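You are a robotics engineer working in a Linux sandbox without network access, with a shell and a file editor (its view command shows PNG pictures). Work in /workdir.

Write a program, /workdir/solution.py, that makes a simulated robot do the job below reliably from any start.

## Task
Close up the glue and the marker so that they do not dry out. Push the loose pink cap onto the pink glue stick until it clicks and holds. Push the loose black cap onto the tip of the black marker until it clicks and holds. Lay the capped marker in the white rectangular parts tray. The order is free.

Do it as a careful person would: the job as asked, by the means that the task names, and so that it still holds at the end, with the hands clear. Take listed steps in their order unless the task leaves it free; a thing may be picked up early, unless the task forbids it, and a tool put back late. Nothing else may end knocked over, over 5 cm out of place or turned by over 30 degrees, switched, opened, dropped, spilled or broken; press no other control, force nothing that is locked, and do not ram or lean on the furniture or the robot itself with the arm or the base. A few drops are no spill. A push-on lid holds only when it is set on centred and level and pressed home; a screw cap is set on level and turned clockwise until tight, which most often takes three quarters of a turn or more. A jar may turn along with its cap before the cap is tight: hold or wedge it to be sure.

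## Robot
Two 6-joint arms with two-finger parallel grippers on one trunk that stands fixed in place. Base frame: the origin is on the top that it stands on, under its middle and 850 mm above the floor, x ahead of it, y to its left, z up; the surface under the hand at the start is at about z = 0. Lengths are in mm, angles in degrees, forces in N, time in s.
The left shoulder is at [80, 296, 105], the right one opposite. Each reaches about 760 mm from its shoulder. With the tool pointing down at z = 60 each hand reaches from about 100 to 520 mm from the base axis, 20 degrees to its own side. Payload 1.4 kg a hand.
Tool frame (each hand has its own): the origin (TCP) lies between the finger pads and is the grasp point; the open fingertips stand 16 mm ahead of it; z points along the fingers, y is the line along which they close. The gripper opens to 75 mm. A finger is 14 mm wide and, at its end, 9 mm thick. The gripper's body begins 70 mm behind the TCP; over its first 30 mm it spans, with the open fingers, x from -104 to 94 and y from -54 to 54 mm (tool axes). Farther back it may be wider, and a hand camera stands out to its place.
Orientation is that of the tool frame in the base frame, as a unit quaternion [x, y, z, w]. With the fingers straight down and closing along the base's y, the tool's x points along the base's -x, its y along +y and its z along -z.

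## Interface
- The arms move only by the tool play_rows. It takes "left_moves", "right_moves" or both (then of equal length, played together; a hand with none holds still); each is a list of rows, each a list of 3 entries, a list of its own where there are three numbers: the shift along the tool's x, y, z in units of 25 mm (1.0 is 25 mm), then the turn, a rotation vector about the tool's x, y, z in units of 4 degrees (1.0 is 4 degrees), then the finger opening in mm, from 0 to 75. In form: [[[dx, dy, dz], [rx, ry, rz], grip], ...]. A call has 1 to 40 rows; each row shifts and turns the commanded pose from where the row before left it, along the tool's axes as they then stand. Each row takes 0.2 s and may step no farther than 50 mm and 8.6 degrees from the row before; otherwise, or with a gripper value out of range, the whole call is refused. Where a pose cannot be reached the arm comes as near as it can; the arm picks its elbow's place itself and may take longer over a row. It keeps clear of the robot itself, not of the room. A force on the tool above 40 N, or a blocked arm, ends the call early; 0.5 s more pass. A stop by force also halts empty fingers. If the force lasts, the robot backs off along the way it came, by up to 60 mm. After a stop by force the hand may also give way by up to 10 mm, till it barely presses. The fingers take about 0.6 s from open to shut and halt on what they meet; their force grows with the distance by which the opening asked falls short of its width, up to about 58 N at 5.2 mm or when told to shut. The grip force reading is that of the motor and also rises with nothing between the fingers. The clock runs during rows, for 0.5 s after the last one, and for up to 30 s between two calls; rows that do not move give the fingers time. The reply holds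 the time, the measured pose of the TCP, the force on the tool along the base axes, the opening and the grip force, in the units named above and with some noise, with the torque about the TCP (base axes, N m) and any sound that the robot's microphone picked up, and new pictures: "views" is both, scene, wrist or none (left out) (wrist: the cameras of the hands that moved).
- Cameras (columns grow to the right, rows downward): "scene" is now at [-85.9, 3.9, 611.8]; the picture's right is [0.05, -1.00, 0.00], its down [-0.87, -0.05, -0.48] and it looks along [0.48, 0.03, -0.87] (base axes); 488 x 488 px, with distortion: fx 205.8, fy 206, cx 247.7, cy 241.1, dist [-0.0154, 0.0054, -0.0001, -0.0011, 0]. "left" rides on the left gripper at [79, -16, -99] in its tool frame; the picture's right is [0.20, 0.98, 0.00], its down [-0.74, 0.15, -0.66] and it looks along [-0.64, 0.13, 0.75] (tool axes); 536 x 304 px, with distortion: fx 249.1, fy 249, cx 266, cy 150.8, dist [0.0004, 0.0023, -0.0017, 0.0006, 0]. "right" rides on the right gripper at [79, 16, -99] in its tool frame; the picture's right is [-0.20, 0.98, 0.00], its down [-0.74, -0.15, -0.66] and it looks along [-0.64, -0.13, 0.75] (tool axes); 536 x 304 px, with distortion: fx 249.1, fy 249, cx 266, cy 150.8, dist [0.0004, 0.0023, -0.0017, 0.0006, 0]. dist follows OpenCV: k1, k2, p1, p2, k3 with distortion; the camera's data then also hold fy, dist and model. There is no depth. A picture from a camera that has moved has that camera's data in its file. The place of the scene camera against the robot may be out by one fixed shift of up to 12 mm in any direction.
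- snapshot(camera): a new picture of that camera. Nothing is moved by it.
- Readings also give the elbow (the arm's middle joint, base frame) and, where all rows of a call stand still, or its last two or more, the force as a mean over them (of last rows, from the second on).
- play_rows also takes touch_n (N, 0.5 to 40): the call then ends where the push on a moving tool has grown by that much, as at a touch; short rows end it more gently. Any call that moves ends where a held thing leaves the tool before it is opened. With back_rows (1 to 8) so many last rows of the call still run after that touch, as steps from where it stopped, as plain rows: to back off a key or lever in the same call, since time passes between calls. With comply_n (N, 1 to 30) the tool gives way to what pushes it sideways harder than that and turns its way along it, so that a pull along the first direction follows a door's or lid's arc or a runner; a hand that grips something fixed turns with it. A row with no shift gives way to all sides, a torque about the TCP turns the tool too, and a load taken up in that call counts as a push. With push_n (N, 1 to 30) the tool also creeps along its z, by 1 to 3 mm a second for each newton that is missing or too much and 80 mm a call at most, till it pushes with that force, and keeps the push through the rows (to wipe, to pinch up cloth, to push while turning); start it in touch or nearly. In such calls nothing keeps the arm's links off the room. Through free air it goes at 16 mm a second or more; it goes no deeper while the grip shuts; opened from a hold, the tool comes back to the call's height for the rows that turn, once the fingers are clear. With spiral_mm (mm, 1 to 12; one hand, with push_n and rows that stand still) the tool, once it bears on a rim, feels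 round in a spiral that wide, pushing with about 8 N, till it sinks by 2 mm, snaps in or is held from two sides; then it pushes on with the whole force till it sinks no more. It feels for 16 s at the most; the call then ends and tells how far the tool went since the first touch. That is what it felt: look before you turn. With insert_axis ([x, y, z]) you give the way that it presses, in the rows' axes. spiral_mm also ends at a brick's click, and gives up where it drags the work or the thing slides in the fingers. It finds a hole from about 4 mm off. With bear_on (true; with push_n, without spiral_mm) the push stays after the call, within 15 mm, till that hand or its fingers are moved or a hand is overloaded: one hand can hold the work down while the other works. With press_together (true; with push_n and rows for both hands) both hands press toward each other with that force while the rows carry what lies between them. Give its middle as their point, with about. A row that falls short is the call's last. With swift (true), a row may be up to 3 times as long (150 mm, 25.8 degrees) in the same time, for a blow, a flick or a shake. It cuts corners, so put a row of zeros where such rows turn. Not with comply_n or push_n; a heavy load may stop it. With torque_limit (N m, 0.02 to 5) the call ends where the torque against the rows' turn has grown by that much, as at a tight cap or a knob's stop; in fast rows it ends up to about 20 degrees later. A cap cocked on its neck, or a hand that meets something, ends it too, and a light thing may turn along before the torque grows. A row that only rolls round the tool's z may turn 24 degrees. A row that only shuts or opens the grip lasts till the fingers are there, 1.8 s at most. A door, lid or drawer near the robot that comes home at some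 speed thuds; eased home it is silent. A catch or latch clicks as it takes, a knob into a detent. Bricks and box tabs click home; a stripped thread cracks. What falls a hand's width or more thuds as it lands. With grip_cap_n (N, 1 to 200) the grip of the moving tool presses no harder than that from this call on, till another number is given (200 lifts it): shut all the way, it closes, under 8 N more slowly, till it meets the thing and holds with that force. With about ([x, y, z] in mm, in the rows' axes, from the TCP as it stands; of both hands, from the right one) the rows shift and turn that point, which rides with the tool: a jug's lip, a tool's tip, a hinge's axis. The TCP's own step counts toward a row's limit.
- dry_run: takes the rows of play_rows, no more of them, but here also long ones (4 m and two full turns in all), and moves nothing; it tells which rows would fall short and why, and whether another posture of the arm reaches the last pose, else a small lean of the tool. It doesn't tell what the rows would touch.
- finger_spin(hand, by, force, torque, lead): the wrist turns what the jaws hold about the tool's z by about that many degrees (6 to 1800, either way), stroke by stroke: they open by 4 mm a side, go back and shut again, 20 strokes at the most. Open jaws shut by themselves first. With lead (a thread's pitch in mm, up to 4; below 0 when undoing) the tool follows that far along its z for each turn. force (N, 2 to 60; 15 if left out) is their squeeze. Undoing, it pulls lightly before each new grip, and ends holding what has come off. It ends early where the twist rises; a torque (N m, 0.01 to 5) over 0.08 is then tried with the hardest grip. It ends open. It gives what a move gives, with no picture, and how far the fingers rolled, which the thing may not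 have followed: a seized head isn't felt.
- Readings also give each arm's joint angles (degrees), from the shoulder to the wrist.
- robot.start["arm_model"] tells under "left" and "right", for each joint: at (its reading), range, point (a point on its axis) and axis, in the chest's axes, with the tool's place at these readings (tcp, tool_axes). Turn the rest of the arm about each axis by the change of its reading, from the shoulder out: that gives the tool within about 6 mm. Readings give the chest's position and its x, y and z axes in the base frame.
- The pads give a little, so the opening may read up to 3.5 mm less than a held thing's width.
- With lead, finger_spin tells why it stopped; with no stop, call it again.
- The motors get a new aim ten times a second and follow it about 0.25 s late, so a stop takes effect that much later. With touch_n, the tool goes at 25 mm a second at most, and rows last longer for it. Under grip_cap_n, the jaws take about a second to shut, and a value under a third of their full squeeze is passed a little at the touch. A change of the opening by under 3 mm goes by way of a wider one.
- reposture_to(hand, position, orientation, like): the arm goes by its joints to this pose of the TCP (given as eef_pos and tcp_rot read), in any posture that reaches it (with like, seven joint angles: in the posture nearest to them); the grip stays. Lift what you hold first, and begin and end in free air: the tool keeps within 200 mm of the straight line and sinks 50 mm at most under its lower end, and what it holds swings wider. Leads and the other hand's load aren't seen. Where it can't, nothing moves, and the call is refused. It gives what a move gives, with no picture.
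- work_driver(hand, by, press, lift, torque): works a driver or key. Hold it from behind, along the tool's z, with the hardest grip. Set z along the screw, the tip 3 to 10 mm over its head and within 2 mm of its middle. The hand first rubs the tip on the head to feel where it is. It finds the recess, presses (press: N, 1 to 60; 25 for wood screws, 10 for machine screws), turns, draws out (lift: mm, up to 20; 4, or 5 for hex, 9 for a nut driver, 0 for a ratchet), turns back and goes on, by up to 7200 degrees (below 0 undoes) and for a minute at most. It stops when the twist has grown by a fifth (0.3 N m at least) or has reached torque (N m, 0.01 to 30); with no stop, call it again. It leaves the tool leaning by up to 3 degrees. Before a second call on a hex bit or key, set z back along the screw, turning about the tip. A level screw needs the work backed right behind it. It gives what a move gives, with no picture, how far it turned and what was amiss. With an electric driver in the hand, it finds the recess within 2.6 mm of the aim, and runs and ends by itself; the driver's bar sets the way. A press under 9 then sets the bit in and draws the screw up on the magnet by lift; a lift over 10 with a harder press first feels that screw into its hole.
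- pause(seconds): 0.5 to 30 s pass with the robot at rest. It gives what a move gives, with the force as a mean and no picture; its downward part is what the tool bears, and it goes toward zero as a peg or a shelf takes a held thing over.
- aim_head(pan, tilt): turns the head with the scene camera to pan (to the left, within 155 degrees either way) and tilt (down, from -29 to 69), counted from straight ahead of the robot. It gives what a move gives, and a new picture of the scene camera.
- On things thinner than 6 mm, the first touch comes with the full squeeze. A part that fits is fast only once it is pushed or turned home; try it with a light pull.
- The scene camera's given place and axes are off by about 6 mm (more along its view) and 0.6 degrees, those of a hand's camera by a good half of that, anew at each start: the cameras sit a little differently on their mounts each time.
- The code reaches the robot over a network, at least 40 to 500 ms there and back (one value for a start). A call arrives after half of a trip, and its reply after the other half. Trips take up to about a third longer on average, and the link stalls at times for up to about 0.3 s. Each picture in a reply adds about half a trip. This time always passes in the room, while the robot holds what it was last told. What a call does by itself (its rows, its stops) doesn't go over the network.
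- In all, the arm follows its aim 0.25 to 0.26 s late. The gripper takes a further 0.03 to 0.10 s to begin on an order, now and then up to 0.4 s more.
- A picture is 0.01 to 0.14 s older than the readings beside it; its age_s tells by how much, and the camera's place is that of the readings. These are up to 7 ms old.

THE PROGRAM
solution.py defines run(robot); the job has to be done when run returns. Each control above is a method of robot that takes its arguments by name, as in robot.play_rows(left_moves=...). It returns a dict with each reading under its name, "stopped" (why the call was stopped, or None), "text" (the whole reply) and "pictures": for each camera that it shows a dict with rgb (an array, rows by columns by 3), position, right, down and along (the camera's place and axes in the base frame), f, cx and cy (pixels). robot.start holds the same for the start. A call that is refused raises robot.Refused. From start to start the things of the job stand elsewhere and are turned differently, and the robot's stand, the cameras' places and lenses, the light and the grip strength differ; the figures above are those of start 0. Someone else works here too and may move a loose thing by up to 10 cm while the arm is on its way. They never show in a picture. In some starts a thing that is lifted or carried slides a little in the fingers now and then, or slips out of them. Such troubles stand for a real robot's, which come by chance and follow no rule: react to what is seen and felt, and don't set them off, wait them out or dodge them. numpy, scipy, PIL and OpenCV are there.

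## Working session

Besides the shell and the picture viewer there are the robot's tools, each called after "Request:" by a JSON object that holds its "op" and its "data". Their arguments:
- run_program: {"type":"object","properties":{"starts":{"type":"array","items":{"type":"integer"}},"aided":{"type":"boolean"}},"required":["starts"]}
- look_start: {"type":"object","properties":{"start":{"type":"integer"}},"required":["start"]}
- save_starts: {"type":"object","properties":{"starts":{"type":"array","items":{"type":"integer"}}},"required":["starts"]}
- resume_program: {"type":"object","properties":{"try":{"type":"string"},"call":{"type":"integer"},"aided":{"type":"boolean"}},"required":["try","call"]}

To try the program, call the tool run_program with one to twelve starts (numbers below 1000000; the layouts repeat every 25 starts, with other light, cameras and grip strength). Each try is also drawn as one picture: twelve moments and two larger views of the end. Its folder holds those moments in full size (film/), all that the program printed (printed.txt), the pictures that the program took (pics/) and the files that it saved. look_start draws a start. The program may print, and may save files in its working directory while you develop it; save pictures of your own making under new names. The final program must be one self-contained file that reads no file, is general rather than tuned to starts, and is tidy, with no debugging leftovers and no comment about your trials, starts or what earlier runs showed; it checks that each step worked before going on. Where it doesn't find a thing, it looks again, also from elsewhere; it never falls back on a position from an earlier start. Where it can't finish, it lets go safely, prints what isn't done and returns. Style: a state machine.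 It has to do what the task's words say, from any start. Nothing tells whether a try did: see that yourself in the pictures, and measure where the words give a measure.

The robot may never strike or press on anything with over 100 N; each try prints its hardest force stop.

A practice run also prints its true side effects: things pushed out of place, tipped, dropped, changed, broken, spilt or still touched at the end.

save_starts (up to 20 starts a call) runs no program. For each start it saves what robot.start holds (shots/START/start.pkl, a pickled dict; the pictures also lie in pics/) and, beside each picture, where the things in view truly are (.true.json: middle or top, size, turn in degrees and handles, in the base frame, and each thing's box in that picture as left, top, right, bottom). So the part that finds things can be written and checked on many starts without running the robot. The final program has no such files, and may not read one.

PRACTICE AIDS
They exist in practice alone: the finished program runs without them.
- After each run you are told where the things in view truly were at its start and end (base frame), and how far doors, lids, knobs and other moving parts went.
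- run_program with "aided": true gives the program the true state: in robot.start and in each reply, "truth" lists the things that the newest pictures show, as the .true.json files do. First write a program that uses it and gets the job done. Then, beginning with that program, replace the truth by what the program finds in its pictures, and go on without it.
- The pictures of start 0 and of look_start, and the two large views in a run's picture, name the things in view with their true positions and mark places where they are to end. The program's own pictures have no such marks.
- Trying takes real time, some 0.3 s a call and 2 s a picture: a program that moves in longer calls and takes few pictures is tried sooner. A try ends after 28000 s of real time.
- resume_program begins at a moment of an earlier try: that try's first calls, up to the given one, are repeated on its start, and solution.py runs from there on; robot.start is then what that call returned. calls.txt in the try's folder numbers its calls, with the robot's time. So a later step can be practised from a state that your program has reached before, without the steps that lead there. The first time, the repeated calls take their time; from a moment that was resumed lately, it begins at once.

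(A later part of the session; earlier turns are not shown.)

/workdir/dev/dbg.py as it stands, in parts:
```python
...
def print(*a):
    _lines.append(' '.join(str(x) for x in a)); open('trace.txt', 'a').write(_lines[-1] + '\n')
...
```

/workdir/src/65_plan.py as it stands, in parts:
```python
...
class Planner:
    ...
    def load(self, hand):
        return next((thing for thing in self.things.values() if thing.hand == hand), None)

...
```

Request:
{"op": "run_program", "data": {"starts": [1024,1025,1026,1027,1028,1029,1030,1031,1032,1033,1034,1035], "aided": false}}

```text
start 1024: the program ran to its end; ended at 372 s after 203 calls; force stops 0; side effects: none; picture: runs/044_start1024/film.png
truly, at the start (base frame, mm): glue stick middle [187.0, 53.0, 44.0], turned 140.0 degrees; marker middle [290.0, 129.0, 8.0], turned 0.0 degrees; piece tray top [572.0, 108.0, 6.0], turned -31.0 degrees; coffee spoon middle [445.0, 343.0, 93.0], turned -111.0 degrees; marker cap middle [320.0, 191.0, 18.0], turned -90.0 degrees; suction tool middle [525.0, -358.0, 60.0], turned -152.0 degrees; cup lid middle [457.0, 390.0, 120.0], turned -100.0 degrees; lid stopper middle [438.0, 398.0, 132.0], turned to 0.0 degrees (shut 0.0, open 80.0); stepped puzzle piece middle [411.0, -162.0, 3.0], turned -174.0 degrees; cup middle [452.0, 382.0, 76.0], turned -100.0 degrees; cup pallet middle [250.0, -355.0, 25.0], turned -90.0 degrees; lid stopper middle [555.0, 379.0, 132.0], turned to 0.0 degrees (shut 0.0, open 80.0); puzzle tile middle [435.0, -109.0, 3.0], turned -84.0 degrees; glue cap middle [270.0, -140.0, 19.0], turned -90.0 degrees; cup lid middle [570.0, 393.0, 120.0], turned -54.0 degrees; puzzle tray middle [572.0, 108.0, 8.0], turned -31.0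 degrees
truly, at the end (base frame, mm): glue stick middle [185.0, 51.0, 44.0], turned 140.0 degrees; marker middle [575.0, 104.0, 15.0], turned 25.0 degrees; piece tray top [573.0, 107.0, 6.0], turned -32.0 degrees; cup pallet middle [250.0, -355.0, 25.0], turned -90.0 degrees; lid stopper middle [438.0, 398.0, 132.0], turned to 0.0 degrees (shut 0.0, open 80.0); coffee spoon middle [445.0, 343.0, 93.0], turned -111.0 degrees; cup lid middle [457.0, 390.0, 120.0], turned -100.0 degrees; cup middle [452.0, 382.0, 76.0], turned -100.0 degrees; cup lid middle [451.0, 494.0, 120.0], turned 141.0 degrees; glue cap middle [185.0, 51.0, 85.0], turned 0.0 degrees; stepped puzzle piece middle [411.0, -162.0, 3.0], turned -174.0 degrees; lid stopper middle [460.0, 513.0, 132.0], turned to 0.0 degrees (shut 0.0, open 80.0); cup middle [446.0, 502.0, 76.0], turned 141.0 degrees; suction tool middle [525.0, -358.0, 60.0], turned -152.0 degrees; lid stopper middle [555.0, 379.0, 132.0], turned to 0.0 degrees (shut 0.0, open 80.0); cup pallet middle [510.0, 444.0, 26.0], turned -90.0 degrees
truly, parts that move: lid stopper turns from 0 (shut) to 80 (open) degrees: 0 at the start, 0 to 0 on the way, 0 at the end; lid stopper turns from 0 (shut) to 80 (open) degrees: 0 at the start, 0 to 0 on the way, 0 at the end; lid stopper turns from 0 (shut) to 80 (open) degrees: 0 at the start, 0 to 0 on the way, 0 at the end; lid stopper turns from 0 (shut) to 80 (open) degrees: 0 at the start, 0 to 0 on the way, 0 at the end

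start 1025: the program ran to its end; ended at 468 s after 203 calls; force stops 1, the hardest at 40 N; side effects: none; picture: runs/044_start1025/film.png
truly, at the start (base frame, mm): glue stick middle [336.0, 17.0, 44.0], turned -61.0 degrees; marker middle [290.0, 129.0, 8.0], turned 0.0 degrees; piece tray top [470.0, 57.0, 6.0], turned 178.0 degrees; coffee spoon middle [445.0, 343.0, 93.0], turned -111.0 degrees; marker cap middle [320.0, 191.0, 18.0], turned -90.0 degrees; suction tool middle [525.0, -358.0, 60.0], turned -152.0 degrees; cup lid middle [457.0, 390.0, 120.0], turned -100.0 degrees; stepped puzzle piece middle [411.0, -162.0, 3.0], turned -174.0 degrees; lid stopper middle [438.0, 398.0, 132.0], turned to 0.0 degrees (shut 0.0, open 80.0); cup pallet middle [250.0, -355.0, 25.0], turned -90.0 degrees; cup middle [452.0, 382.0, 76.0], turned -100.0 degrees; puzzle tray middle [470.0, 57.0, 8.0], turned 178.0 degrees; puzzle tile middle [435.0, -109.0, 3.0], turned -84.0 degrees; glue cap middle [270.0, -140.0, 19.0], turned -90.0 degrees; lid stopper middle [555.0, 379.0, 132.0], turned to 0.0 degrees (shut 0.0, open 80.0); coffee spoon middle [596.0, 352.0, 93.0], turned -67.0 degrees
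truly, at the end (base frame, mm): glue stick middle [336.0, 17.0, 44.0], turned -62.0 degrees; marker middle [476.0, 48.0, 14.0], turned 64.0 degrees; piece tray top [468.0, 53.0, 6.0], turned 178.0 degrees; cup pallet middle [250.0, -355.0, 25.0], turned -90.0 degrees; coffee spoon middle [445.0, 343.0, 93.0], turned -111.0 degrees; lid stopper middle [438.0, 398.0, 132.0], turned to 0.0 degrees (shut 0.0, open 80.0); cup lid middle [457.0, 390.0, 120.0], turned -100.0 degrees; cup middle [452.0, 382.0, 76.0], turned -100.0 degrees; cup lid middle [451.0, 494.0, 120.0], turned 141.0 degrees; lid stopper middle [460.0, 513.0, 132.0], turned to 0.0 degrees (shut 0.0, open 80.0); stepped puzzle piece middle [411.0, -162.0, 3.0], turned -174.0 degrees; suction tool middle [525.0, -358.0, 60.0], turned -152.0 degrees; lid stopper middle [555.0, 379.0, 132.0], turned to 0.0 degrees (shut 0.0, open 80.0); glue cap middle [336.0, 17.0, 85.0], turned -12.0 degrees; cup pallet middle [510.0, 444.0, 26.0], turned -90.0 degrees; cup lid middle [570.0, 393.0, 120.0], turned -54.0 degrees
truly, parts that move: lid stopper turns from 0 (shut) to 80 (open) degrees: 0 at the start, 0 to 0 on the way, 0 at the end; lid stopper turns from 0 (shut) to 80 (open) degrees: 0 at the start, 0 to 0 on the way, 0 at the end; lid stopper turns from 0 (shut) to 80 (open) degrees: 0 at the start, 0 to 0 on the way, 0 at the end; lid stopper turns from 0 (shut) to 80 (open) degrees: 0 at the start, 0 to 0 on the way, 0 at the end
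MEET: the marker is not where it was expected
RECOVER: a move ended early (stopped in row 1 (left hand): the held thing left the tool; the commanded pose is now the measured one)
RECOVER: the marker is not in the left hand
LAY: a move ended early (stopped in row 1 (left hand): the force on the tool passed its limit at 40 N (the readings are from after the stop); the commanded pose is now the measured one)

start 1026: the program ran to its end; ended at 398 s after 208 calls; force stops 0; side effects: none; picture: runs/044_start1026/film.png
truly, at the start (base frame, mm): glue stick middle [197.0, 53.0, 44.0], turned -48.0 degrees; marker middle [290.0, 179.0, 8.0], turned 0.0 degrees; piece tray top [538.0, 108.0, 4.0], turned 159.0 degrees; coffee spoon middle [445.0, 393.0, 93.0], turned -111.0 degrees; suction tool middle [525.0, -308.0, 60.0], turned -152.0 degrees; marker cap middle [320.0, 241.0, 18.0], turned -90.0 degrees; cup lid middle [457.0, 440.0, 120.0], turned -100.0 degrees; lid stopper middle [438.0, 448.0, 132.0], turned to 0.0 degrees (shut 0.0, open 80.0); cup middle [452.0, 432.0, 76.0], turned -100.0 degrees; cup pallet middle [250.0, -305.0, 25.0], turned -90.0 degrees; lid stopper middle [555.0, 429.0, 132.0], turned to 0.0 degrees (shut 0.0, open 80.0); cup lid middle [570.0, 443.0, 120.0], turned -54.0 degrees; stepped puzzle piece middle [411.0, -112.0, 3.0], turned -174.0 degrees; coffee spoon middle [596.0, 402.0, 93.0], turned -67.0 degrees; cup middle [573.0, 434.0, 76.0], turned -54.0 degrees; cup pallet middle [510.0, 494.0, 26.0], turned -90.0 degrees
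truly, at the end (base frame, mm): glue stick middle [196.0, 52.0, 44.0], turned -49.0 degrees; marker middle [535.0, 100.0, 12.0], turned 40.0 degrees; piece tray top [538.0, 108.0, 4.0], turned 159.0 degrees; cup pallet middle [250.0, -305.0, 25.0], turned -90.0 degrees; coffee spoon middle [445.0, 393.0, 93.0], turned -111.0 degrees; lid stopper middle [438.0, 448.0, 132.0], turned to 0.0 degrees (shut 0.0, open 80.0); cup lid middle [457.0, 440.0, 120.0], turned -100.0 degrees; cup middle [452.0, 432.0, 76.0], turned -100.0 degrees; glue cap middle [196.0, 52.0, 85.0], turned -46.0 degrees; suction tool middle [525.0, -308.0, 60.0], turned -152.0 degrees; cup lid middle [451.0, 544.0, 120.0], turned 141.0 degrees; stepped puzzle piece middle [411.0, -112.0, 3.0], turned -174.0 degrees; cup middle [446.0, 552.0, 76.0], turned 141.0 degrees; lid stopper middle [460.0, 563.0, 132.0], turned to 0.0 degrees (shut 0.0, open 80.0); lid stopper middle [555.0, 429.0, 132.0], turned to 0.0 degrees (shut 0.0, open 80.0); cup pallet middle [510.0, 494.0, 26.0], turned -90.0 degrees
truly, parts that move: lid stopper turns from 0 (shut) to 80 (open) degrees: 0 at the start, 0 to 0 on the way, 0 at the end; lid stopper turns from 0 (shut) to 80 (open) degrees: 0 at the start, 0 to 0 on the way, 0 at the end; lid stopper turns from 0 (shut) to 80 (open) degrees: 0 at the start, 0 to 0 on the way, 0 at the end; lid stopper turns from 0 (shut) to 80 (open) degrees: 0 at the start, 0 to 0 on the way, 0 at the end
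PICK: the marker is not where it was expected

start 1027: the program ran to its end; ended at 363 s after 188 calls; force stops 0; side effects: none; picture: runs/044_start1027/film.png
truly, at the start (base frame, mm): glue stick middle [291.0, 39.0, 44.0], turned 74.0 degrees; marker middle [290.0, 129.0, 8.0], turned 0.0 degrees; piece tray top [497.0, 194.0, 4.0], turned -6.0 degrees; marker cap middle [320.0, 191.0, 18.0], turned -90.0 degrees; coffee spoon middle [445.0, 343.0, 93.0], turned -111.0 degrees; suction tool middle [525.0, -358.0, 60.0], turned -152.0 degrees; puzzle tray middle [497.0, 194.0, 6.0], turned -6.0 degrees; cup lid middle [457.0, 390.0, 120.0], turned -100.0 degrees; stepped puzzle piece middle [411.0, -162.0, 3.0], turned -174.0 degrees; lid stopper middle [438.0, 398.0, 132.0], turned to 0.0 degrees (shut 0.0, open 80.0); cup middle [452.0, 382.0, 76.0], turned -100.0 degrees; cup pallet middle [250.0, -355.0, 25.0], turned -90.0 degrees; puzzle tile middle [435.0, -109.0, 3.0], turned -84.0 degrees; lid stopper middle [555.0, 379.0, 132.0], turned to 0.0 degrees (shut 0.0, open 80.0); glue cap middle [270.0, -140.0, 19.0], turned -90.0 degrees; cup lid middle [570.0, 393.0, 120.0], turned -54.0 degrees
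truly, at the end (base frame, mm): glue stick middle [292.0, 40.0, 44.0], turned 74.0 degrees; marker middle [514.0, 186.0, 12.0], turned 117.0 degrees; piece tray top [497.0, 194.0, 4.0], turned -6.0 degrees; cup pallet middle [250.0, -355.0, 25.0], turned -90.0 degrees; coffee spoon middle [445.0, 343.0, 93.0], turned -111.0 degrees; lid stopper middle [438.0, 398.0, 132.0], turned to 0.0 degrees (shut 0.0, open 80.0); cup lid middle [457.0, 390.0, 120.0], turned -100.0 degrees; cup middle [452.0, 382.0, 76.0], turned -100.0 degrees; cup lid middle [451.0, 494.0, 120.0], turned 141.0 degrees; stepped puzzle piece middle [411.0, -162.0, 3.0], turned -174.0 degrees; lid stopper middle [460.0, 513.0, 132.0], turned to 0.0 degrees (shut 0.0, open 80.0); glue cap middle [292.0, 40.0, 85.0], turned 44.0 degrees; suction tool middle [525.0, -358.0, 60.0], turned -152.0 degrees; lid stopper middle [555.0, 379.0, 132.0], turned to 0.0 degrees (shut 0.0, open 80.0); marker cap middle [468.0, 162.0, 11.0], turned 117.0 degrees; puzzle tile middle [435.0, -109.0, 3.0], turned -84.0 degrees
truly, parts that move: lid stopper turns from 0 (shut) to 80 (open) degrees: 0 at the start, 0 to 0 on the way, 0 at the end; lid stopper turns from 0 (shut) to 80 (open) degrees: 0 at the start, 0 to 0 on the way, 0 at the end; lid stopper turns from 0 (shut) to 80 (open) degrees: 0 at the start, 0 to 0 on the way, 0 at the end; lid stopper turns from 0 (shut) to 80 (open) degrees: 0 at the start, 0 to 0 on the way, 0 at the end
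PICK: the marker is not where it was expected

start 1028: the program ran to its end; ended at 307 s after 172 calls; force stops 0; side effects: none; picture: runs/044_start1028/film.png
truly, at the start (base frame, mm): glue stick middle [282.0, -82.0, 44.0], turned 154.0 degrees; marker middle [290.0, 79.0, 8.0], turned 0.0 degrees; piece tray top [541.0, 150.0, 4.0], turned 26.0 degrees; cup lid middle [457.0, 340.0, 120.0], turned -100.0 degrees; lid stopper middle [438.0, 348.0, 132.0], turned to 0.0 degrees (shut 0.0, open 80.0); cup middle [452.0, 332.0, 76.0], turned -100.0 degrees; stepped puzzle piece middle [411.0, -212.0, 3.0], turned -174.0 degrees; marker cap middle [320.0, 141.0, 18.0], turned -90.0 degrees; suction tool middle [525.0, -408.0, 60.0], turned -152.0 degrees; puzzle tile middle [435.0, -159.0, 3.0], turned -84.0 degrees; lid stopper middle [555.0, 329.0, 132.0], turned to 0.0 degrees (shut 0.0, open 80.0); glue cap middle [270.0, -190.0, 19.0], turned -90.0 degrees; cup pallet middle [250.0, -405.0, 25.0], turned -90.0 degrees; puzzle tray middle [541.0, 150.0, 6.0], turned 26.0 degrees; cup lid middle [570.0, 343.0, 120.0], turned -54.0 degrees; L-shaped puzzle piece middle [399.0, -114.0, 3.0], turned -172.0 degrees
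truly, at the end (base frame, mm): glue stick middle [283.0, -81.0, 44.0], turned 154.0 degrees; marker middle [552.0, 153.0, 12.0], turned 144.0 degrees; piece tray top [542.0, 149.0, 4.0], turned 26.0 degrees; cup pallet middle [250.0, -405.0, 25.0], turned -90.0 degrees; lid stopper middle [438.0, 348.0, 132.0], turned to 0.0 degrees (shut 0.0, open 80.0); coffee spoon middle [445.0, 293.0, 93.0], turned -111.0 degrees; cup lid middle [457.0, 340.0, 120.0], turned -100.0 degrees; cup middle [452.0, 332.0, 76.0], turned -100.0 degrees; cup lid middle [451.0, 444.0, 120.0], turned 141.0 degrees; glue cap middle [283.0, -81.0, 85.0], turned -8.0 degrees; lid stopper middle [460.0, 463.0, 132.0], turned to 0.0 degrees (shut 0.0, open 80.0); cup middle [446.0, 452.0, 76.0], turned 141.0 degrees; stepped puzzle piece middle [411.0, -212.0, 3.0], turned -174.0 degrees; puzzle tile middle [435.0, -159.0, 3.0], turned -84.0 degrees; L-shaped puzzle piece middle [399.0, -114.0, 3.0], turned -172.0 degrees; suction tool middle [525.0, -408.0, 60.0], turned -152.0 degrees
truly, parts that move: lid stopper turns from 0 (shut) to 80 (open) degrees: 0 at the start, 0 to 0 on the way, 0 at the end; lid stopper turns from 0 (shut) to 80 (open) degrees: 0 at the start, 0 to 0 on the way, 0 at the end; lid stopper turns from 0 (shut) to 80 (open) degrees: 0 at the start, 0 to 0 on the way, 0 at the end; lid stopper turns from 0 (shut) to 80 (open) degrees: 0 at the start, 0 to 0 on the way, 0 at the end

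start 1029: the program ran to its end; ended at 392 s after 213 calls; force stops 0; side effects: none; picture: runs/044_start1029/film.png
truly, at the start (base frame, mm): glue stick middle [159.0, 36.0, 44.0], turned -120.0 degrees; marker middle [290.0, 129.0, 8.0], turned 0.0 degrees; piece tray top [556.0, 65.0, 6.0], turned -156.0 degrees; coffee spoon middle [445.0, 343.0, 93.0], turned -111.0 degrees; marker cap middle [320.0, 191.0, 18.0], turned -90.0 degrees; suction tool middle [525.0, -358.0, 60.0], turned -152.0 degrees; cup lid middle [457.0, 390.0, 120.0], turned -100.0 degrees; lid stopper middle [438.0, 398.0, 132.0], turned to 0.0 degrees (shut 0.0, open 80.0); stepped puzzle piece middle [411.0, -162.0, 3.0], turned -174.0 degrees; cup middle [452.0, 382.0, 76.0], turned -100.0 degrees; cup pallet middle [250.0, -355.0, 25.0], turned -90.0 degrees; lid stopper middle [555.0, 379.0, 132.0], turned to 0.0 degrees (shut 0.0, open 80.0); puzzle tile middle [435.0, -109.0, 3.0], turned -84.0 degrees; glue cap middle [270.0, -140.0, 19.0], turned -90.0 degrees; coffee spoon middle [596.0, 352.0, 93.0], turned -67.0 degrees; cup lid middle [570.0, 393.0, 120.0], turned -54.0 degrees
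truly, at the end (base frame, mm): glue stick middle [159.0, 36.0, 44.0], turned -120.0 degrees; marker middle [546.0, 60.0, 14.0], turned -34.0 degrees; piece tray top [556.0, 64.0, 6.0], turned -155.0 degrees; cup pallet middle [250.0, -355.0, 25.0], turned -90.0 degrees; coffee spoon middle [445.0, 343.0, 93.0], turned -111.0 degrees; lid stopper middle [438.0, 398.0, 132.0], turned to 0.0 degrees (shut 0.0, open 80.0); cup lid middle [457.0, 390.0, 120.0], turned -100.0 degrees; cup middle [452.0, 382.0, 76.0], turned -100.0 degrees; cup lid middle [451.0, 494.0, 120.0], turned 141.0 degrees; lid stopper middle [460.0, 513.0, 132.0], turned to 0.0 degrees (shut 0.0, open 80.0); cup middle [446.0, 502.0, 76.0], turned 141.0 degrees; stepped puzzle piece middle [411.0, -162.0, 3.0], turned -174.0 degrees; glue cap middle [159.0, 36.0, 85.0], turned -112.0 degrees; suction tool middle [525.0, -358.0, 60.0], turned -152.0 degrees; lid stopper middle [555.0, 379.0, 132.0], turned to 0.0 degrees (shut 0.0, open 80.0); cup pallet middle [510.0, 444.0, 26.0], turned -90.0 degrees
truly, parts that move: lid stopper turns from 0 (shut) to 80 (open) degrees: 0 at the start, 0 to 0 on the way, 0 at the end; lid stopper turns from 0 (shut) to 80 (open) degrees: 0 at the start, 0 to 0 on the way, 0 at the end; lid stopper turns from 0 (shut) to 80 (open) degrees: 0 at the start, 0 to 0 on the way, 0 at the end; lid stopper turns from 0 (shut) to 80 (open) degrees: 0 at the start, 0 to 0 on the way, 0 at the end
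PICK: a move ended early (stopped in row 7 (right hand): the held thing left the tool; the commanded pose is now the measured one)
RECOVER: the pink cap is not in the right hand

start 1030: the program ran to its end; ended at 375 s after 174 calls; force stops 0; side effects: none; picture: runs/044_start1030/film.png
truly, at the start (base frame, mm): glue stick middle [182.0, -41.0, 44.0], turned -88.0 degrees; marker middle [290.0, 79.0, 8.0], turned 0.0 degrees; piece tray top [435.0, 108.0, 6.0], turned -142.0 degrees; cup lid middle [457.0, 340.0, 120.0], turned -100.0 degrees; lid stopper middle [438.0, 348.0, 132.0], turned to 0.0 degrees (shut 0.0, open 80.0); cup middle [452.0, 332.0, 76.0], turned -100.0 degrees; stepped puzzle piece middle [411.0, -212.0, 3.0], turned -174.0 degrees; marker cap middle [320.0, 141.0, 18.0], turned -90.0 degrees; puzzle tray middle [435.0, 108.0, 8.0], turned -142.0 degrees; suction tool middle [525.0, -408.0, 60.0], turned -152.0 degrees; puzzle tile middle [435.0, -159.0, 3.0], turned -84.0 degrees; lid stopper middle [555.0, 329.0, 132.0], turned to 0.0 degrees (shut 0.0, open 80.0); glue cap middle [270.0, -190.0, 19.0], turned -90.0 degrees; cup pallet middle [250.0, -405.0, 25.0], turned -90.0 degrees; cup lid middle [570.0, 343.0, 120.0], turned -54.0 degrees; cup middle [573.0, 334.0, 76.0], turned -54.0 degrees
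truly, at the end (base frame, mm): glue stick middle [183.0, -40.0, 44.0], turned -88.0 degrees; marker middle [424.0, 113.0, 14.0], turned 159.0 degrees; piece tray top [435.0, 108.0, 6.0], turned -142.0 degrees; cup pallet middle [250.0, -405.0, 25.0], turned -90.0 degrees; lid stopper middle [438.0, 348.0, 132.0], turned to 0.0 degrees (shut 0.0, open 80.0); coffee spoon middle [445.0, 293.0, 93.0], turned -111.0 degrees; cup lid middle [457.0, 340.0, 120.0], turned -100.0 degrees; cup middle [452.0, 332.0, 76.0], turned -100.0 degrees; cup lid middle [451.0, 444.0, 120.0], turned 141.0 degrees; lid stopper middle [460.0, 463.0, 132.0], turned to 0.0 degrees (shut 0.0, open 80.0); cup middle [446.0, 452.0, 76.0], turned 141.0 degrees; stepped puzzle piece middle [411.0, -212.0, 3.0], turned -174.0 degrees; glue cap middle [183.0, -40.0, 85.0], turned -48.0 degrees; marker cap middle [443.0, 161.0, 14.0], turned -24.0 degrees; puzzle tile middle [435.0, -159.0, 3.0], turned -84.0 degrees; cup pallet middle [510.0, 394.0, 26.0], turned -90.0 degrees
truly, parts that move: lid stopper turns from 0 (shut) to 80 (open) degrees: 0 at the start, 0 to 0 on the way, 0 at the end; lid stopper turns from 0 (shut) to 80 (open) degrees: 0 at the start, 0 to 0 on the way, 0 at the end; lid stopper turns from 0 (shut) to 80 (open) degrees: 0 at the start, 0 to 0 on the way, 0 at the end; lid stopper turns from 0 (shut) to 80 (open) degrees: 0 at the start, 0 to 0 on the way, 0 at the end
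PICK: the marker is not where it was expected

start 1031: the program ran to its end; ended at 338 s after 213 calls; force stops 0; side effects: none; picture: runs/044_start1031/film.png
truly, at the start (base frame, mm): glue stick middle [303.0, -30.0, 44.0], turned -14.0 degrees; marker middle [290.0, 129.0, 8.0], turned 0.0 degrees; piece tray top [554.0, 145.0, 4.0], turned -100.0 degrees; coffee spoon middle [445.0, 343.0, 93.0], turned -111.0 degrees; marker cap middle [320.0, 191.0, 18.0], turned -90.0 degrees; suction tool middle [525.0, -358.0, 60.0], turned -152.0 degrees; cup lid middle [457.0, 390.0, 120.0], turned -100.0 degrees; stepped puzzle piece middle [411.0, -162.0, 3.0], turned -174.0 degrees; lid stopper middle [438.0, 398.0, 132.0], turned to 0.0 degrees (shut 0.0, open 80.0); cup middle [452.0, 382.0, 76.0], turned -100.0 degrees; cup pallet middle [250.0, -355.0, 25.0], turned -90.0 degrees; puzzle tray middle [554.0, 145.0, 6.0], turned -100.0 degrees; puzzle tile middle [435.0, -109.0, 3.0], turned -84.0 degrees; lid stopper middle [555.0, 379.0, 132.0], turned to 0.0 degrees (shut 0.0, open 80.0); glue cap middle [270.0, -140.0, 19.0], turned -90.0 degrees; coffee spoon middle [596.0, 352.0, 93.0], turned -67.0 degrees
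truly, at the end (base frame, mm): glue stick middle [304.0, -29.0, 44.0], turned -14.0 degrees; marker middle [555.0, 139.0, 12.0], turned 22.0 degrees; piece tray top [554.0, 145.0, 4.0], turned -100.0 degrees; cup pallet middle [250.0, -355.0, 25.0], turned -90.0 degrees; lid stopper middle [438.0, 398.0, 132.0], turned to 0.0 degrees (shut 0.0, open 80.0); coffee spoon middle [445.0, 343.0, 93.0], turned -111.0 degrees; cup lid middle [457.0, 390.0, 120.0], turned -100.0 degrees; cup middle [452.0, 382.0, 76.0], turned -100.0 degrees; cup lid middle [451.0, 494.0, 120.0], turned 141.0 degrees; stepped puzzle piece middle [411.0, -162.0, 3.0], turned -174.0 degrees; lid stopper middle [460.0, 513.0, 132.0], turned to 0.0 degrees (shut 0.0, open 80.0); glue cap middle [304.0, -29.0, 85.0], turned -38.0 degrees; suction tool middle [525.0, -358.0, 60.0], turned -152.0 degrees; lid stopper middle [555.0, 379.0, 132.0], turned to 0.0 degrees (shut 0.0, open 80.0); puzzle tile middle [435.0, -109.0, 3.0], turned -84.0 degrees; cup pallet middle [510.0, 444.0, 26.0], turned -90.0 degrees
truly, parts that move: lid stopper turns from 0 (shut) to 80 (open) degrees: 0 at the start, 0 to 0 on the way, 0 at the end; lid stopper turns from 0 (shut) to 80 (open) degrees: 0 at the start, 0 to 0 on the way, 0 at the end; lid stopper turns from 0 (shut) to 80 (open) degrees: 0 at the start, 0 to 0 on the way, 0 at the end; lid stopper turns from 0 (shut) to 80 (open) degrees: 0 at the start, 0 to 0 on the way, 0 at the end

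start 1032: the program ran to its end; ended at 573 s after 392 calls; force stops 0; side effects: none; picture: runs/044_start1032/film.png
truly, at the start (base frame, mm): glue stick middle [201.0, 16.0, 44.0], turned -45.0 degrees; marker middle [290.0, 129.0, 8.0], turned 0.0 degrees; piece tray top [577.0, 163.0, 4.0], turned -173.0 degrees; coffee spoon middle [445.0, 343.0, 93.0], turned -111.0 degrees; marker cap middle [320.0, 191.0, 18.0], turned -90.0 degrees; suction tool middle [525.0, -358.0, 60.0], turned -152.0 degrees; cup lid middle [457.0, 390.0, 120.0], turned -100.0 degrees; stepped puzzle piece middle [411.0, -162.0, 3.0], turned -174.0 degrees; lid stopper middle [438.0, 398.0, 132.0], turned to 0.0 degrees (shut 0.0, open 80.0); cup pallet middle [250.0, -355.0, 25.0], turned -90.0 degrees; cup middle [452.0, 382.0, 76.0], turned -100.0 degrees; puzzle tile middle [435.0, -109.0, 3.0], turned -84.0 degrees; glue cap middle [270.0, -140.0, 19.0], turned -90.0 degrees; lid stopper middle [555.0, 379.0, 132.0], turned to 0.0 degrees (shut 0.0, open 80.0); puzzle tray middle [577.0, 163.0, 6.0], turned -173.0 degrees; coffee spoon middle [596.0, 352.0, 93.0], turned -67.0 degrees
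truly, at the end (base frame, mm): glue stick middle [200.0, 14.0, 44.0], turned -45.0 degrees; marker middle [591.0, 161.0, 12.0], turned -52.0 degrees; piece tray top [575.0, 167.0, 4.0], turned -173.0 degrees; cup pallet middle [250.0, -355.0, 25.0], turned -90.0 degrees; lid stopper middle [438.0, 398.0, 132.0], turned to 0.0 degrees (shut 0.0, open 80.0); coffee spoon middle [445.0, 343.0, 93.0], turned -111.0 degrees; cup lid middle [457.0, 390.0, 120.0], turned -100.0 degrees; cup middle [452.0, 382.0, 76.0], turned -100.0 degrees; cup lid middle [451.0, 494.0, 120.0], turned 141.0 degrees; lid stopper middle [460.0, 513.0, 132.0], turned to 0.0 degrees (shut 0.0, open 80.0); stepped puzzle piece middle [411.0, -162.0, 3.0], turned -174.0 degrees; suction tool middle [525.0, -358.0, 60.0], turned -152.0 degrees; glue cap middle [200.0, 14.0, 85.0], turned -6.0 degrees; lid stopper middle [555.0, 379.0, 132.0], turned to 0.0 degrees (shut 0.0, open 80.0); cup pallet middle [510.0, 444.0, 26.0], turned -90.0 degrees; puzzle tile middle [435.0, -109.0, 3.0], turned -84.0 degrees
truly, parts that move: lid stopper turns from 0 (shut) to 80 (open) degrees: 0 at the start, 0 to 0 on the way, 0 at the end; lid stopper turns from 0 (shut) to 80 (open) degrees: 0 at the start, 0 to 0 on the way, 0 at the end; lid stopper turns from 0 (shut) to 80 (open) degrees: 0 at the start, 0 to 0 on the way, 0 at the end; lid stopper turns from 0 (shut) to 80 (open) degrees: 0 at the start, 0 to 0 on the way, 0 at the end
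MEET: the marker is not in the left hand
SLIDE_ON: the black cap does not go on
RECOVER: a move ended early (stopped in row 19 (left hand): the held thing left the tool; the commanded pose is now the measured one)
RECOVER: the marker is not in the left hand

start 1033: the program ran to its end; ended at 334 s after 212 calls; force stops 0; side effects: none; picture: runs/044_start1033/film.png
truly, at the start (base frame, mm): glue stick middle [309.0, 33.0, 44.0], turned 144.0 degrees; marker middle [290.0, 179.0, 8.0], turned 0.0 degrees; piece tray top [441.0, 264.0, 6.0], turned 117.0 degrees; coffee spoon middle [445.0, 393.0, 93.0], turned -111.0 degrees; puzzle tray middle [441.0, 264.0, 8.0], turned 117.0 degrees; suction tool middle [525.0, -308.0, 60.0], turned -152.0 degrees; marker cap middle [320.0, 241.0, 18.0], turned -90.0 degrees; cup lid middle [457.0, 440.0, 120.0], turned -100.0 degrees; lid stopper middle [438.0, 448.0, 132.0], turned to 0.0 degrees (shut 0.0, open 80.0); cup middle [452.0, 432.0, 76.0], turned -100.0 degrees; cup pallet middle [250.0, -305.0, 25.0], turned -90.0 degrees; lid stopper middle [555.0, 429.0, 132.0], turned to 0.0 degrees (shut 0.0, open 80.0); stepped puzzle piece middle [411.0, -112.0, 3.0], turned -174.0 degrees; cup lid middle [570.0, 443.0, 120.0], turned -54.0 degrees; coffee spoon middle [596.0, 402.0, 93.0], turned -67.0 degrees; cup middle [573.0, 434.0, 76.0], turned -54.0 degrees
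truly, at the end (base frame, mm): glue stick middle [310.0, 34.0, 44.0], turned 144.0 degrees; marker middle [443.0, 258.0, 14.0], turned -179.0 degrees; piece tray top [441.0, 264.0, 6.0], turned 117.0 degrees; cup pallet middle [250.0, -305.0, 25.0], turned -90.0 degrees; coffee spoon middle [445.0, 393.0, 93.0], turned -111.0 degrees; lid stopper middle [438.0, 448.0, 132.0], turned to 0.0 degrees (shut 0.0, open 80.0); cup lid middle [457.0, 440.0, 120.0], turned -100.0 degrees; cup middle [452.0, 432.0, 76.0], turned -100.0 degrees; marker cap middle [448.0, 310.0, 14.0], turned 176.0 degrees; puzzle tray middle [441.0, 264.0, 8.0], turned 117.0 degrees; suction tool middle [525.0, -308.0, 60.0], turned -152.0 degrees; glue cap middle [310.0, 34.0, 85.0], turned -17.0 degrees; cup lid middle [451.0, 544.0, 120.0], turned 141.0 degrees; stepped puzzle piece middle [411.0, -112.0, 3.0], turned -174.0 degrees; lid stopper middle [460.0, 563.0, 132.0], turned to 0.0 degrees (shut 0.0, open 80.0); lid stopper middle [555.0, 429.0, 132.0], turned to 0.0 degrees (shut 0.0, open 80.0)
truly, parts that move: lid stopper turns from 0 (shut) to 80 (open) degrees: 0 at the start, 0 to 0 on the way, 0 at the end; lid stopper turns from 0 (shut) to 80 (open) degrees: 0 at the start, 0 to 0 on the way, 0 at the end; lid stopper turns from 0 (shut) to 80 (open) degrees: 0 at the start, 0 to 0 on the way, 0 at the end; lid stopper turns from 0 (shut) to 80 (open) degrees: 0 at the start, 0 to 0 on the way, 0 at the end
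PICK: the marker is not where it was expected

start 1034: the program ran to its end; ended at 650 s after 329 calls; force stops 0; side effects: none; picture: runs/044_start1034/film.png
truly, at the start (base frame, mm): glue stick middle [320.0, 62.0, 44.0], turned -97.0 degrees; marker middle [290.0, 179.0, 8.0], turned 0.0 degrees; piece tray top [506.0, 122.0, 4.0], turned 168.0 degrees; coffee spoon middle [445.0, 393.0, 93.0], turned -111.0 degrees; marker cap middle [320.0, 241.0, 18.0], turned -90.0 degrees; suction tool middle [525.0, -308.0, 60.0], turned -152.0 degrees; cup lid middle [457.0, 440.0, 120.0], turned -100.0 degrees; lid stopper middle [438.0, 448.0, 132.0], turned to 0.0 degrees (shut 0.0, open 80.0); cup middle [452.0, 432.0, 76.0], turned -100.0 degrees; cup pallet middle [250.0, -305.0, 25.0], turned -90.0 degrees; lid stopper middle [555.0, 429.0, 132.0], turned to 0.0 degrees (shut 0.0, open 80.0); cup lid middle [570.0, 443.0, 120.0], turned -54.0 degrees; stepped puzzle piece middle [411.0, -112.0, 3.0], turned -174.0 degrees; cup middle [573.0, 434.0, 76.0], turned -54.0 degrees; puzzle tray middle [506.0, 122.0, 6.0], turned 168.0 degrees; cup pallet middle [510.0, 494.0, 26.0], turned -90.0 degrees
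truly, at the end (base frame, mm): glue stick middle [320.0, 62.0, 44.0], turned -97.0 degrees; marker middle [512.0, 132.0, 12.0], turned -72.0 degrees; piece tray top [506.0, 122.0, 4.0], turned 168.0 degrees; cup pallet middle [250.0, -305.0, 25.0], turned -90.0 degrees; coffee spoon middle [445.0, 393.0, 93.0], turned -111.0 degrees; lid stopper middle [438.0, 448.0, 132.0], turned to 0.0 degrees (shut 0.0, open 80.0); cup lid middle [457.0, 440.0, 120.0], turned -100.0 degrees; cup middle [452.0, 432.0, 76.0], turned -100.0 degrees; glue cap middle [320.0, 62.0, 85.0], turned -52.0 degrees; cup lid middle [451.0, 544.0, 120.0], turned 141.0 degrees; suction tool middle [525.0, -308.0, 60.0], turned -152.0 degrees; stepped puzzle piece middle [411.0, -112.0, 3.0], turned -174.0 degrees; lid stopper middle [555.0, 429.0, 132.0], turned to 0.0 degrees (shut 0.0, open 80.0); marker cap middle [462.0, 116.0, 12.0], turned -72.0 degrees; cup pallet middle [510.0, 494.0, 26.0], turned -90.0 degrees; cup lid middle [570.0, 443.0, 120.0], turned -54.0 degrees
truly, parts that move: lid stopper turns from 0 (shut) to 80 (open) degrees: 0 at the start, 0 to 0 on the way, 0 at the end; lid stopper turns from 0 (shut) to 80 (open) degrees: 0 at the start, 0 to 0 on the way, 0 at the end; lid stopper turns from 0 (shut) to 80 (open) degrees: 0 at the start, 0 to 0 on the way, 0 at the end; lid stopper turns from 0 (shut) to 80 (open) degrees: 0 at the start, 0 to 0 on the way, 0 at the end
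PICK: the marker is not where it was expected

start 1035: the program ran to its end; ended at 347 s after 191 calls; force stops 0; side effects: none; picture: runs/044_start1035/film.png
truly, at the start (base frame, mm): glue stick middle [162.0, -138.0, 44.0], turned 10.0 degrees; marker middle [290.0, 129.0, 8.0], turned 0.0 degrees; piece tray top [572.0, 100.0, 6.0], turned 20.0 degrees; coffee spoon middle [445.0, 343.0, 93.0], turned -111.0 degrees; lid stopper middle [438.0, 398.0, 132.0], turned to 0.0 degrees (shut 0.0, open 80.0); cup lid middle [457.0, 390.0, 120.0], turned -100.0 degrees; cup middle [452.0, 382.0, 76.0], turned -100.0 degrees; suction tool middle [525.0, -358.0, 60.0], turned -152.0 degrees; lid stopper middle [555.0, 379.0, 132.0], turned to 0.0 degrees (shut 0.0, open 80.0); marker cap middle [320.0, 191.0, 18.0], turned -90.0 degrees; stepped puzzle piece middle [411.0, -162.0, 3.0], turned -174.0 degrees; cup pallet middle [250.0, -355.0, 25.0], turned -90.0 degrees; cup lid middle [570.0, 393.0, 120.0], turned -54.0 degrees; cup middle [573.0, 384.0, 76.0], turned -54.0 degrees; cup lid middle [451.0, 494.0, 120.0], turned 141.0 degrees; coffee spoon middle [596.0, 352.0, 93.0], turned -67.0 degrees
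truly, at the end (base frame, mm): glue stick middle [163.0, -138.0, 44.0], turned 10.0 degrees; marker middle [571.0, 103.0, 14.0], turned 138.0 degrees; piece tray top [571.0, 101.0, 6.0], turned 20.0 degrees; cup pallet middle [250.0, -355.0, 25.0], turned -90.0 degrees; glue cap middle [163.0, -138.0, 85.0], turned -130.0 degrees; lid stopper middle [438.0, 398.0, 132.0], turned to 0.0 degrees (shut 0.0, open 80.0); coffee spoon middle [445.0, 343.0, 93.0], turned -111.0 degrees; cup lid middle [457.0, 390.0, 120.0], turned -100.0 degrees; cup middle [452.0, 382.0, 76.0], turned -100.0 degrees; cup lid middle [451.0, 494.0, 120.0], turned 141.0 degrees; stepped puzzle piece middle [411.0, -162.0, 3.0], turned -174.0 degrees; lid stopper middle [460.0, 513.0, 132.0], turned to 0.0 degrees (shut 0.0, open 80.0); suction tool middle [525.0, -358.0, 60.0], turned -152.0 degrees; lid stopper middle [555.0, 379.0, 132.0], turned to 0.0 degrees (shut 0.0, open 80.0); puzzle tile middle [435.0, -109.0, 3.0], turned -84.0 degrees; cup pallet middle [510.0, 444.0, 26.0], turned -90.0 degrees
truly, parts that move: lid stopper turns from 0 (shut) to 80 (open) degrees: 0 at the start, 0 to 0 on the way, 0 at the end; lid stopper turns from 0 (shut) to 80 (open) degrees: 0 at the start, 0 to 0 on the way, 0 at the end; lid stopper turns from 0 (shut) to 80 (open) degrees: 0 at the start, 0 to 0 on the way, 0 at the end; lid stopper turns from 0 (shut) to 80 (open) degrees: 0 at the start, 0 to 0 on the way, 0 at the end
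PICK: the marker is not where it was expected
```

```bash
cd /workdir; python dev/ends.py 044 '{"1024":[573,107],"1025":[468,53],"1026":[538,108],"1027":[497,194],"1028":[542,149],"1029":[556,64],"1030":[435,108],"1031":[554,145],"1032":[575,167],"1033":[441,264],"1034":[506,122],"1035":[571,101]}'; cat dev/ends.py; head -c 1500 runs/044_start1025/calls.txt; echo; grep -n "" runs/044_start1025/calls.txt | sed -n 95,150p | cut -c1-200
```

```text
# montage of the last single hand picture that shows the tray (taken after laying), for each try of a run
import sys, glob, json, os, re, cv2, numpy as np
run=sys.argv[1]; tray=json.loads(sys.argv[2]); tiles=[]
for k,(x,y) in tray.items():
    d=f'/workdir/runs/{run}_start{k}/pics'; best=None
    for f in sorted(glob.glob(d+'/*_left.json')+glob.glob(d+'/*_right.json')):
        j=json.load(open(f)); R=np.array([j['right'],j['down'],j['along']]); p=R@(np.array([x,y,10])-j['position'])
        if p[2]<20: continue
        u=p[:2]/p[2]*j['f']+[j['cx'],j['cy']]; dist=np.linalg.norm(p)
        if 40<u[0]<500 and 20<u[1]<280 and dist<260 and -j['along'][2]>0.45 and np.hypot(*(np.array(j['position'][:2])-[x,y]))<190: best=(f,u)
    if not best: print('none',k); continue
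    im=cv2.copyMakeBorder(cv2.imread(best[0][:-4]+'png'),200,200,200,200,0); u=(best[1]+200).astype(int)
    t=cv2.resize(im[u[1]-100:u[1]+100,u[0]-120:u[0]+120],None,fx=1.35,fy=1.35,interpolation=cv2.INTER_CUBIC)
    cv2.putText(t,k+' '+os.path.basename(best[0])[:5],(3,16),0,0.55,(0,255,255),2); tiles.append(t)
while len(tiles)%4: tiles.append(0*tiles[0])
cv2.imwrite('/tmp/ends.png',np.vstack([np.hstack(tiles[i:i+4]) for i in range(0,len(tiles),4)]))
1 2.3 s play_rows
2 2.6 s snapshot
3 3.1 s snapshot
4 4.7 s play_rows
5 5.0 s snapshot
6 5.5 s snapshot
7 8.4 s play_rows
8 8.9 s snapshot
9 26.7 s play_rows
10 27.0 s snapshot
11 30.3 s play_rows
12 31.3 s play_rows
13 32.3 s play_rows
14 32.6 s snapshot
15 34.6 s play_rows
16 35.6 s play_rows
17 36.7 s play_rows
18 37.0 s snapshot
19 38.5 s play_rows
20 39.5 s play_rows
21 40.8 s play_rows
22 43.0 s play_rows
23 43.2 s snapshot
24 49.9 s play_rows
25 55.4 s play_rows
26 55.6 s snapshot
27 57.7 s play_rows
28 58.8 s play_rows
29 59.8 s play_rows
30 60.1 s snapshot
31 61.9 s play_rows
32 62.9 s play_rows
33 63.9 s play_rows
34 64.2 s snapshot
35 65.7 s play_rows
36 66.0 s snapshot
37 67.3 s play_rows
38 68.3 s play_rows
39 69.5 s play_rows
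40 71.7 s play_rows
41 72.0 s snapshot
42 84.8 s play_rows
43 91.5 s play_rows
44 91.8 s snapshot
45 92.2 s snapshot
46 112.9 s play_rows
47 116.7 s play_rows
48 123.8 s play_rows
49 124.1 s snapshot
50 134.6 s snapshot
51 149.9 s play_rows
52 150.3 s snapshot
53 167.6 s play_rows
54 169.3 s play_rows
55 169.7 s snapshot
56 181.7 s snapshot
57 192.5 s snapshot
58 205.9 s play_rows
59 210.3 s play_rows
60 210.6 s snapshot
61 213.9 s play_rows
62 215.1 s play_rows
63 216.1 s play_rows
64 216.4 s snapshot
65 218.2 s play_rows
66 219.2 s play_rows
67 219.5 s snapshot
68 220.9 s play_rows
69 222.0 s play_rows
70 223.3 s play_rows
71 225.5 s play_rows
72 225.9 s snapshot
73 236.0 s play_rows
74 242.3 s play_rows
75 251.5 s play_rows
76 251.8 s sn
95:95 275.3 s play_rows
96:96 276.3 s play_rows
97:97 277.4 s play_rows
98:98 278.4 s play_rows
99:99 278.7 s snapshot
100:100 279.2 s snapshot
101:101 281.2 s play_rows
102:102 282.2 s play_rows
103:103 283.2 s play_rows
104:104 284.3 s play_rows
105:105 285.4 s play_rows
106:106 286.4 s play_rows
107:107 287.4 s play_rows
108:108 288.4 s play_rows
109:109 289.4 s play_rows
110:110 289.7 s snapshot
111:111 290.1 s snapshot
112:112 292.0 s play_rows
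113:113 293.0 s play_rows
114:114 293.3 s snapshot
115:115 293.8 s snapshot
116:116 296.7 s play_rows
117:117 298.5 s play_rows
118:118 300.4 s play_rows
119:119 300.8 s snapshot
120:120 301.3 s snapshot
121:121 303.5 s play_rows
122:122 305.1 s play_rows
123:123 311.8 s play_rows
124:124 323.5 s play_rows
125:125 323.8 s snapshot
126:126 327.7 s play_rows
127:127 328.7 s play_rows
128:128 329.8 s play_rows
129:129 330.1 s snapshot
130:130 332.3 s play_rows
131:131 333.4 s play_rows
132:132 334.4 s play_rows
133:133 335.4 s play_rows
134:134 336.4 s play_rows
135:135 337.4 s play_rows
136:136 339.6 s play_rows
137:137 344.9 s play_rows
138:138 345.2 s snapshot
139:139 365.9 s play_rows
140:140 366.2 s snapshot
141:141 368.2 s play_rows
142:142 369.3 s play_rows
143:143 369.6 s snapshot
144:144 371.3 s play_rows
145:145 372.4 s play_rows
146:146 372.7 s snapshot
147:147 374.4 s play_rows
148:148 375.4 s play_rows
149:149 375.7 s snapshot
150:150 377.0 s play_rows
```

View /tmp/ends.png

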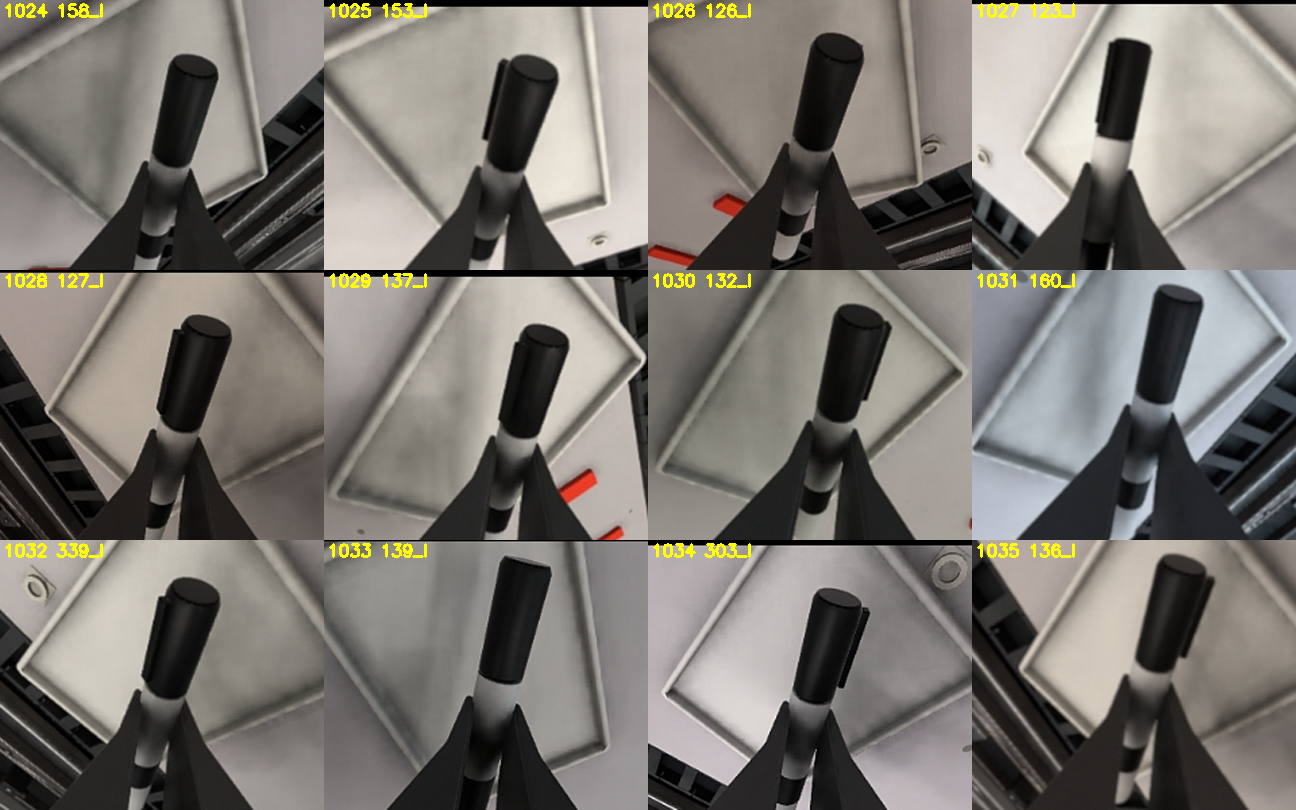

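```bash
cd /workdir; ls runs/044_start1025/pics | tr '\n' ' ' | sed 's/[0-9]*_[a-z]*.json//g' | tr -s ' '; echo; sed -n 150,170p runs/044_start1025/calls.txt | tr '\n' ';'; echo; python - <<'EOF'
import cv2,numpy as np,json,glob
d='runs/044_start1025/pics/'
fs=[f for f in sorted(glob.glob(d+'*.png')) if 124<=int(f.split('/')[-1][:3])<=165 and 'scene' not in f]
print([f.split('/')[-1] for f in fs])
T=[]
for f in fs[:9]:
    im=cv2.imread(f); j=json.load(open(f[:-3]+'json'))
    cv2.putText(im,f.split('/')[-1]+' '+str(np.round(j['position']).tolist()),(3,16),0,0.55,(0,255,255),2); T.append(im)
while len(T)%3: T.append(0*T[0])
cv2.imwrite('/tmp/a.png',np.vstack([np.hstack(T[i:i+3]) for i in range(0,len(T),3)]))
EOF
```

```text
 000_left.png 000_right.png 000_scene.png 002_left.png 003_right.png 005_left.png 006_right.png 009_scene.png 012_left.png 017_left.png 021_left.png 027_left.png 032_right.png 036_right.png 041_right.png 043_right.png 049_right.png 054_left.png 055_right.png 061_scene.png 062_scene.png 065_scene.png 069_scene.png 070_left.png 072_right.png 077_left.png 081_left.png 085_left.png 090_left.png 096_left.png 097_right.png 101_left.png 102_right.png 107_left.png 108_right.png 112_left.png 113_right.png 120_left.png 121_right.png 132_left.png 133_right.png 136_left.png 137_right.png 142_left.png 143_right.png 149_left.png 153_left.png 163_scene.png 166_right.png 169_right.png 172_right.png 175_right.png 179_right.png 184_right.png 189_left.png 190_right.png 194_left.png 195_right.png 199_left.png 200_right.png 204_left.png 205_right.png 211_left.png 212_right.png 220_left.png 221_right.png 226_left.png 227_right.png 233_scene.png 
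150 377.0 s play_rows;151 377.9 s play_rows;152 378.9 s play_rows;153 379.3 s snapshot;154 380.6 s play_rows;155 381.6 s play_rows;156 382.9 s play_rows;157 385.2 s play_rows;158 385.6 s snapshot;159 400.7 s play_rows;160 408.1 s play_rows;161 408.4 s snapshot;162 408.8 s snapshot;163 416.1 s play_rows;164 417.1 s play_rows;165 418.1 s play_rows;166 418.4 s snapshot;167 418.9 s snapshot;168 421.3 s play_rows;169 422.3 s play_rows;170 423.3 s play_rows;
['132_left.png', '133_right.png', '136_left.png', '137_right.png', '142_left.png', '143_right.png', '149_left.png', '153_left.png']
```

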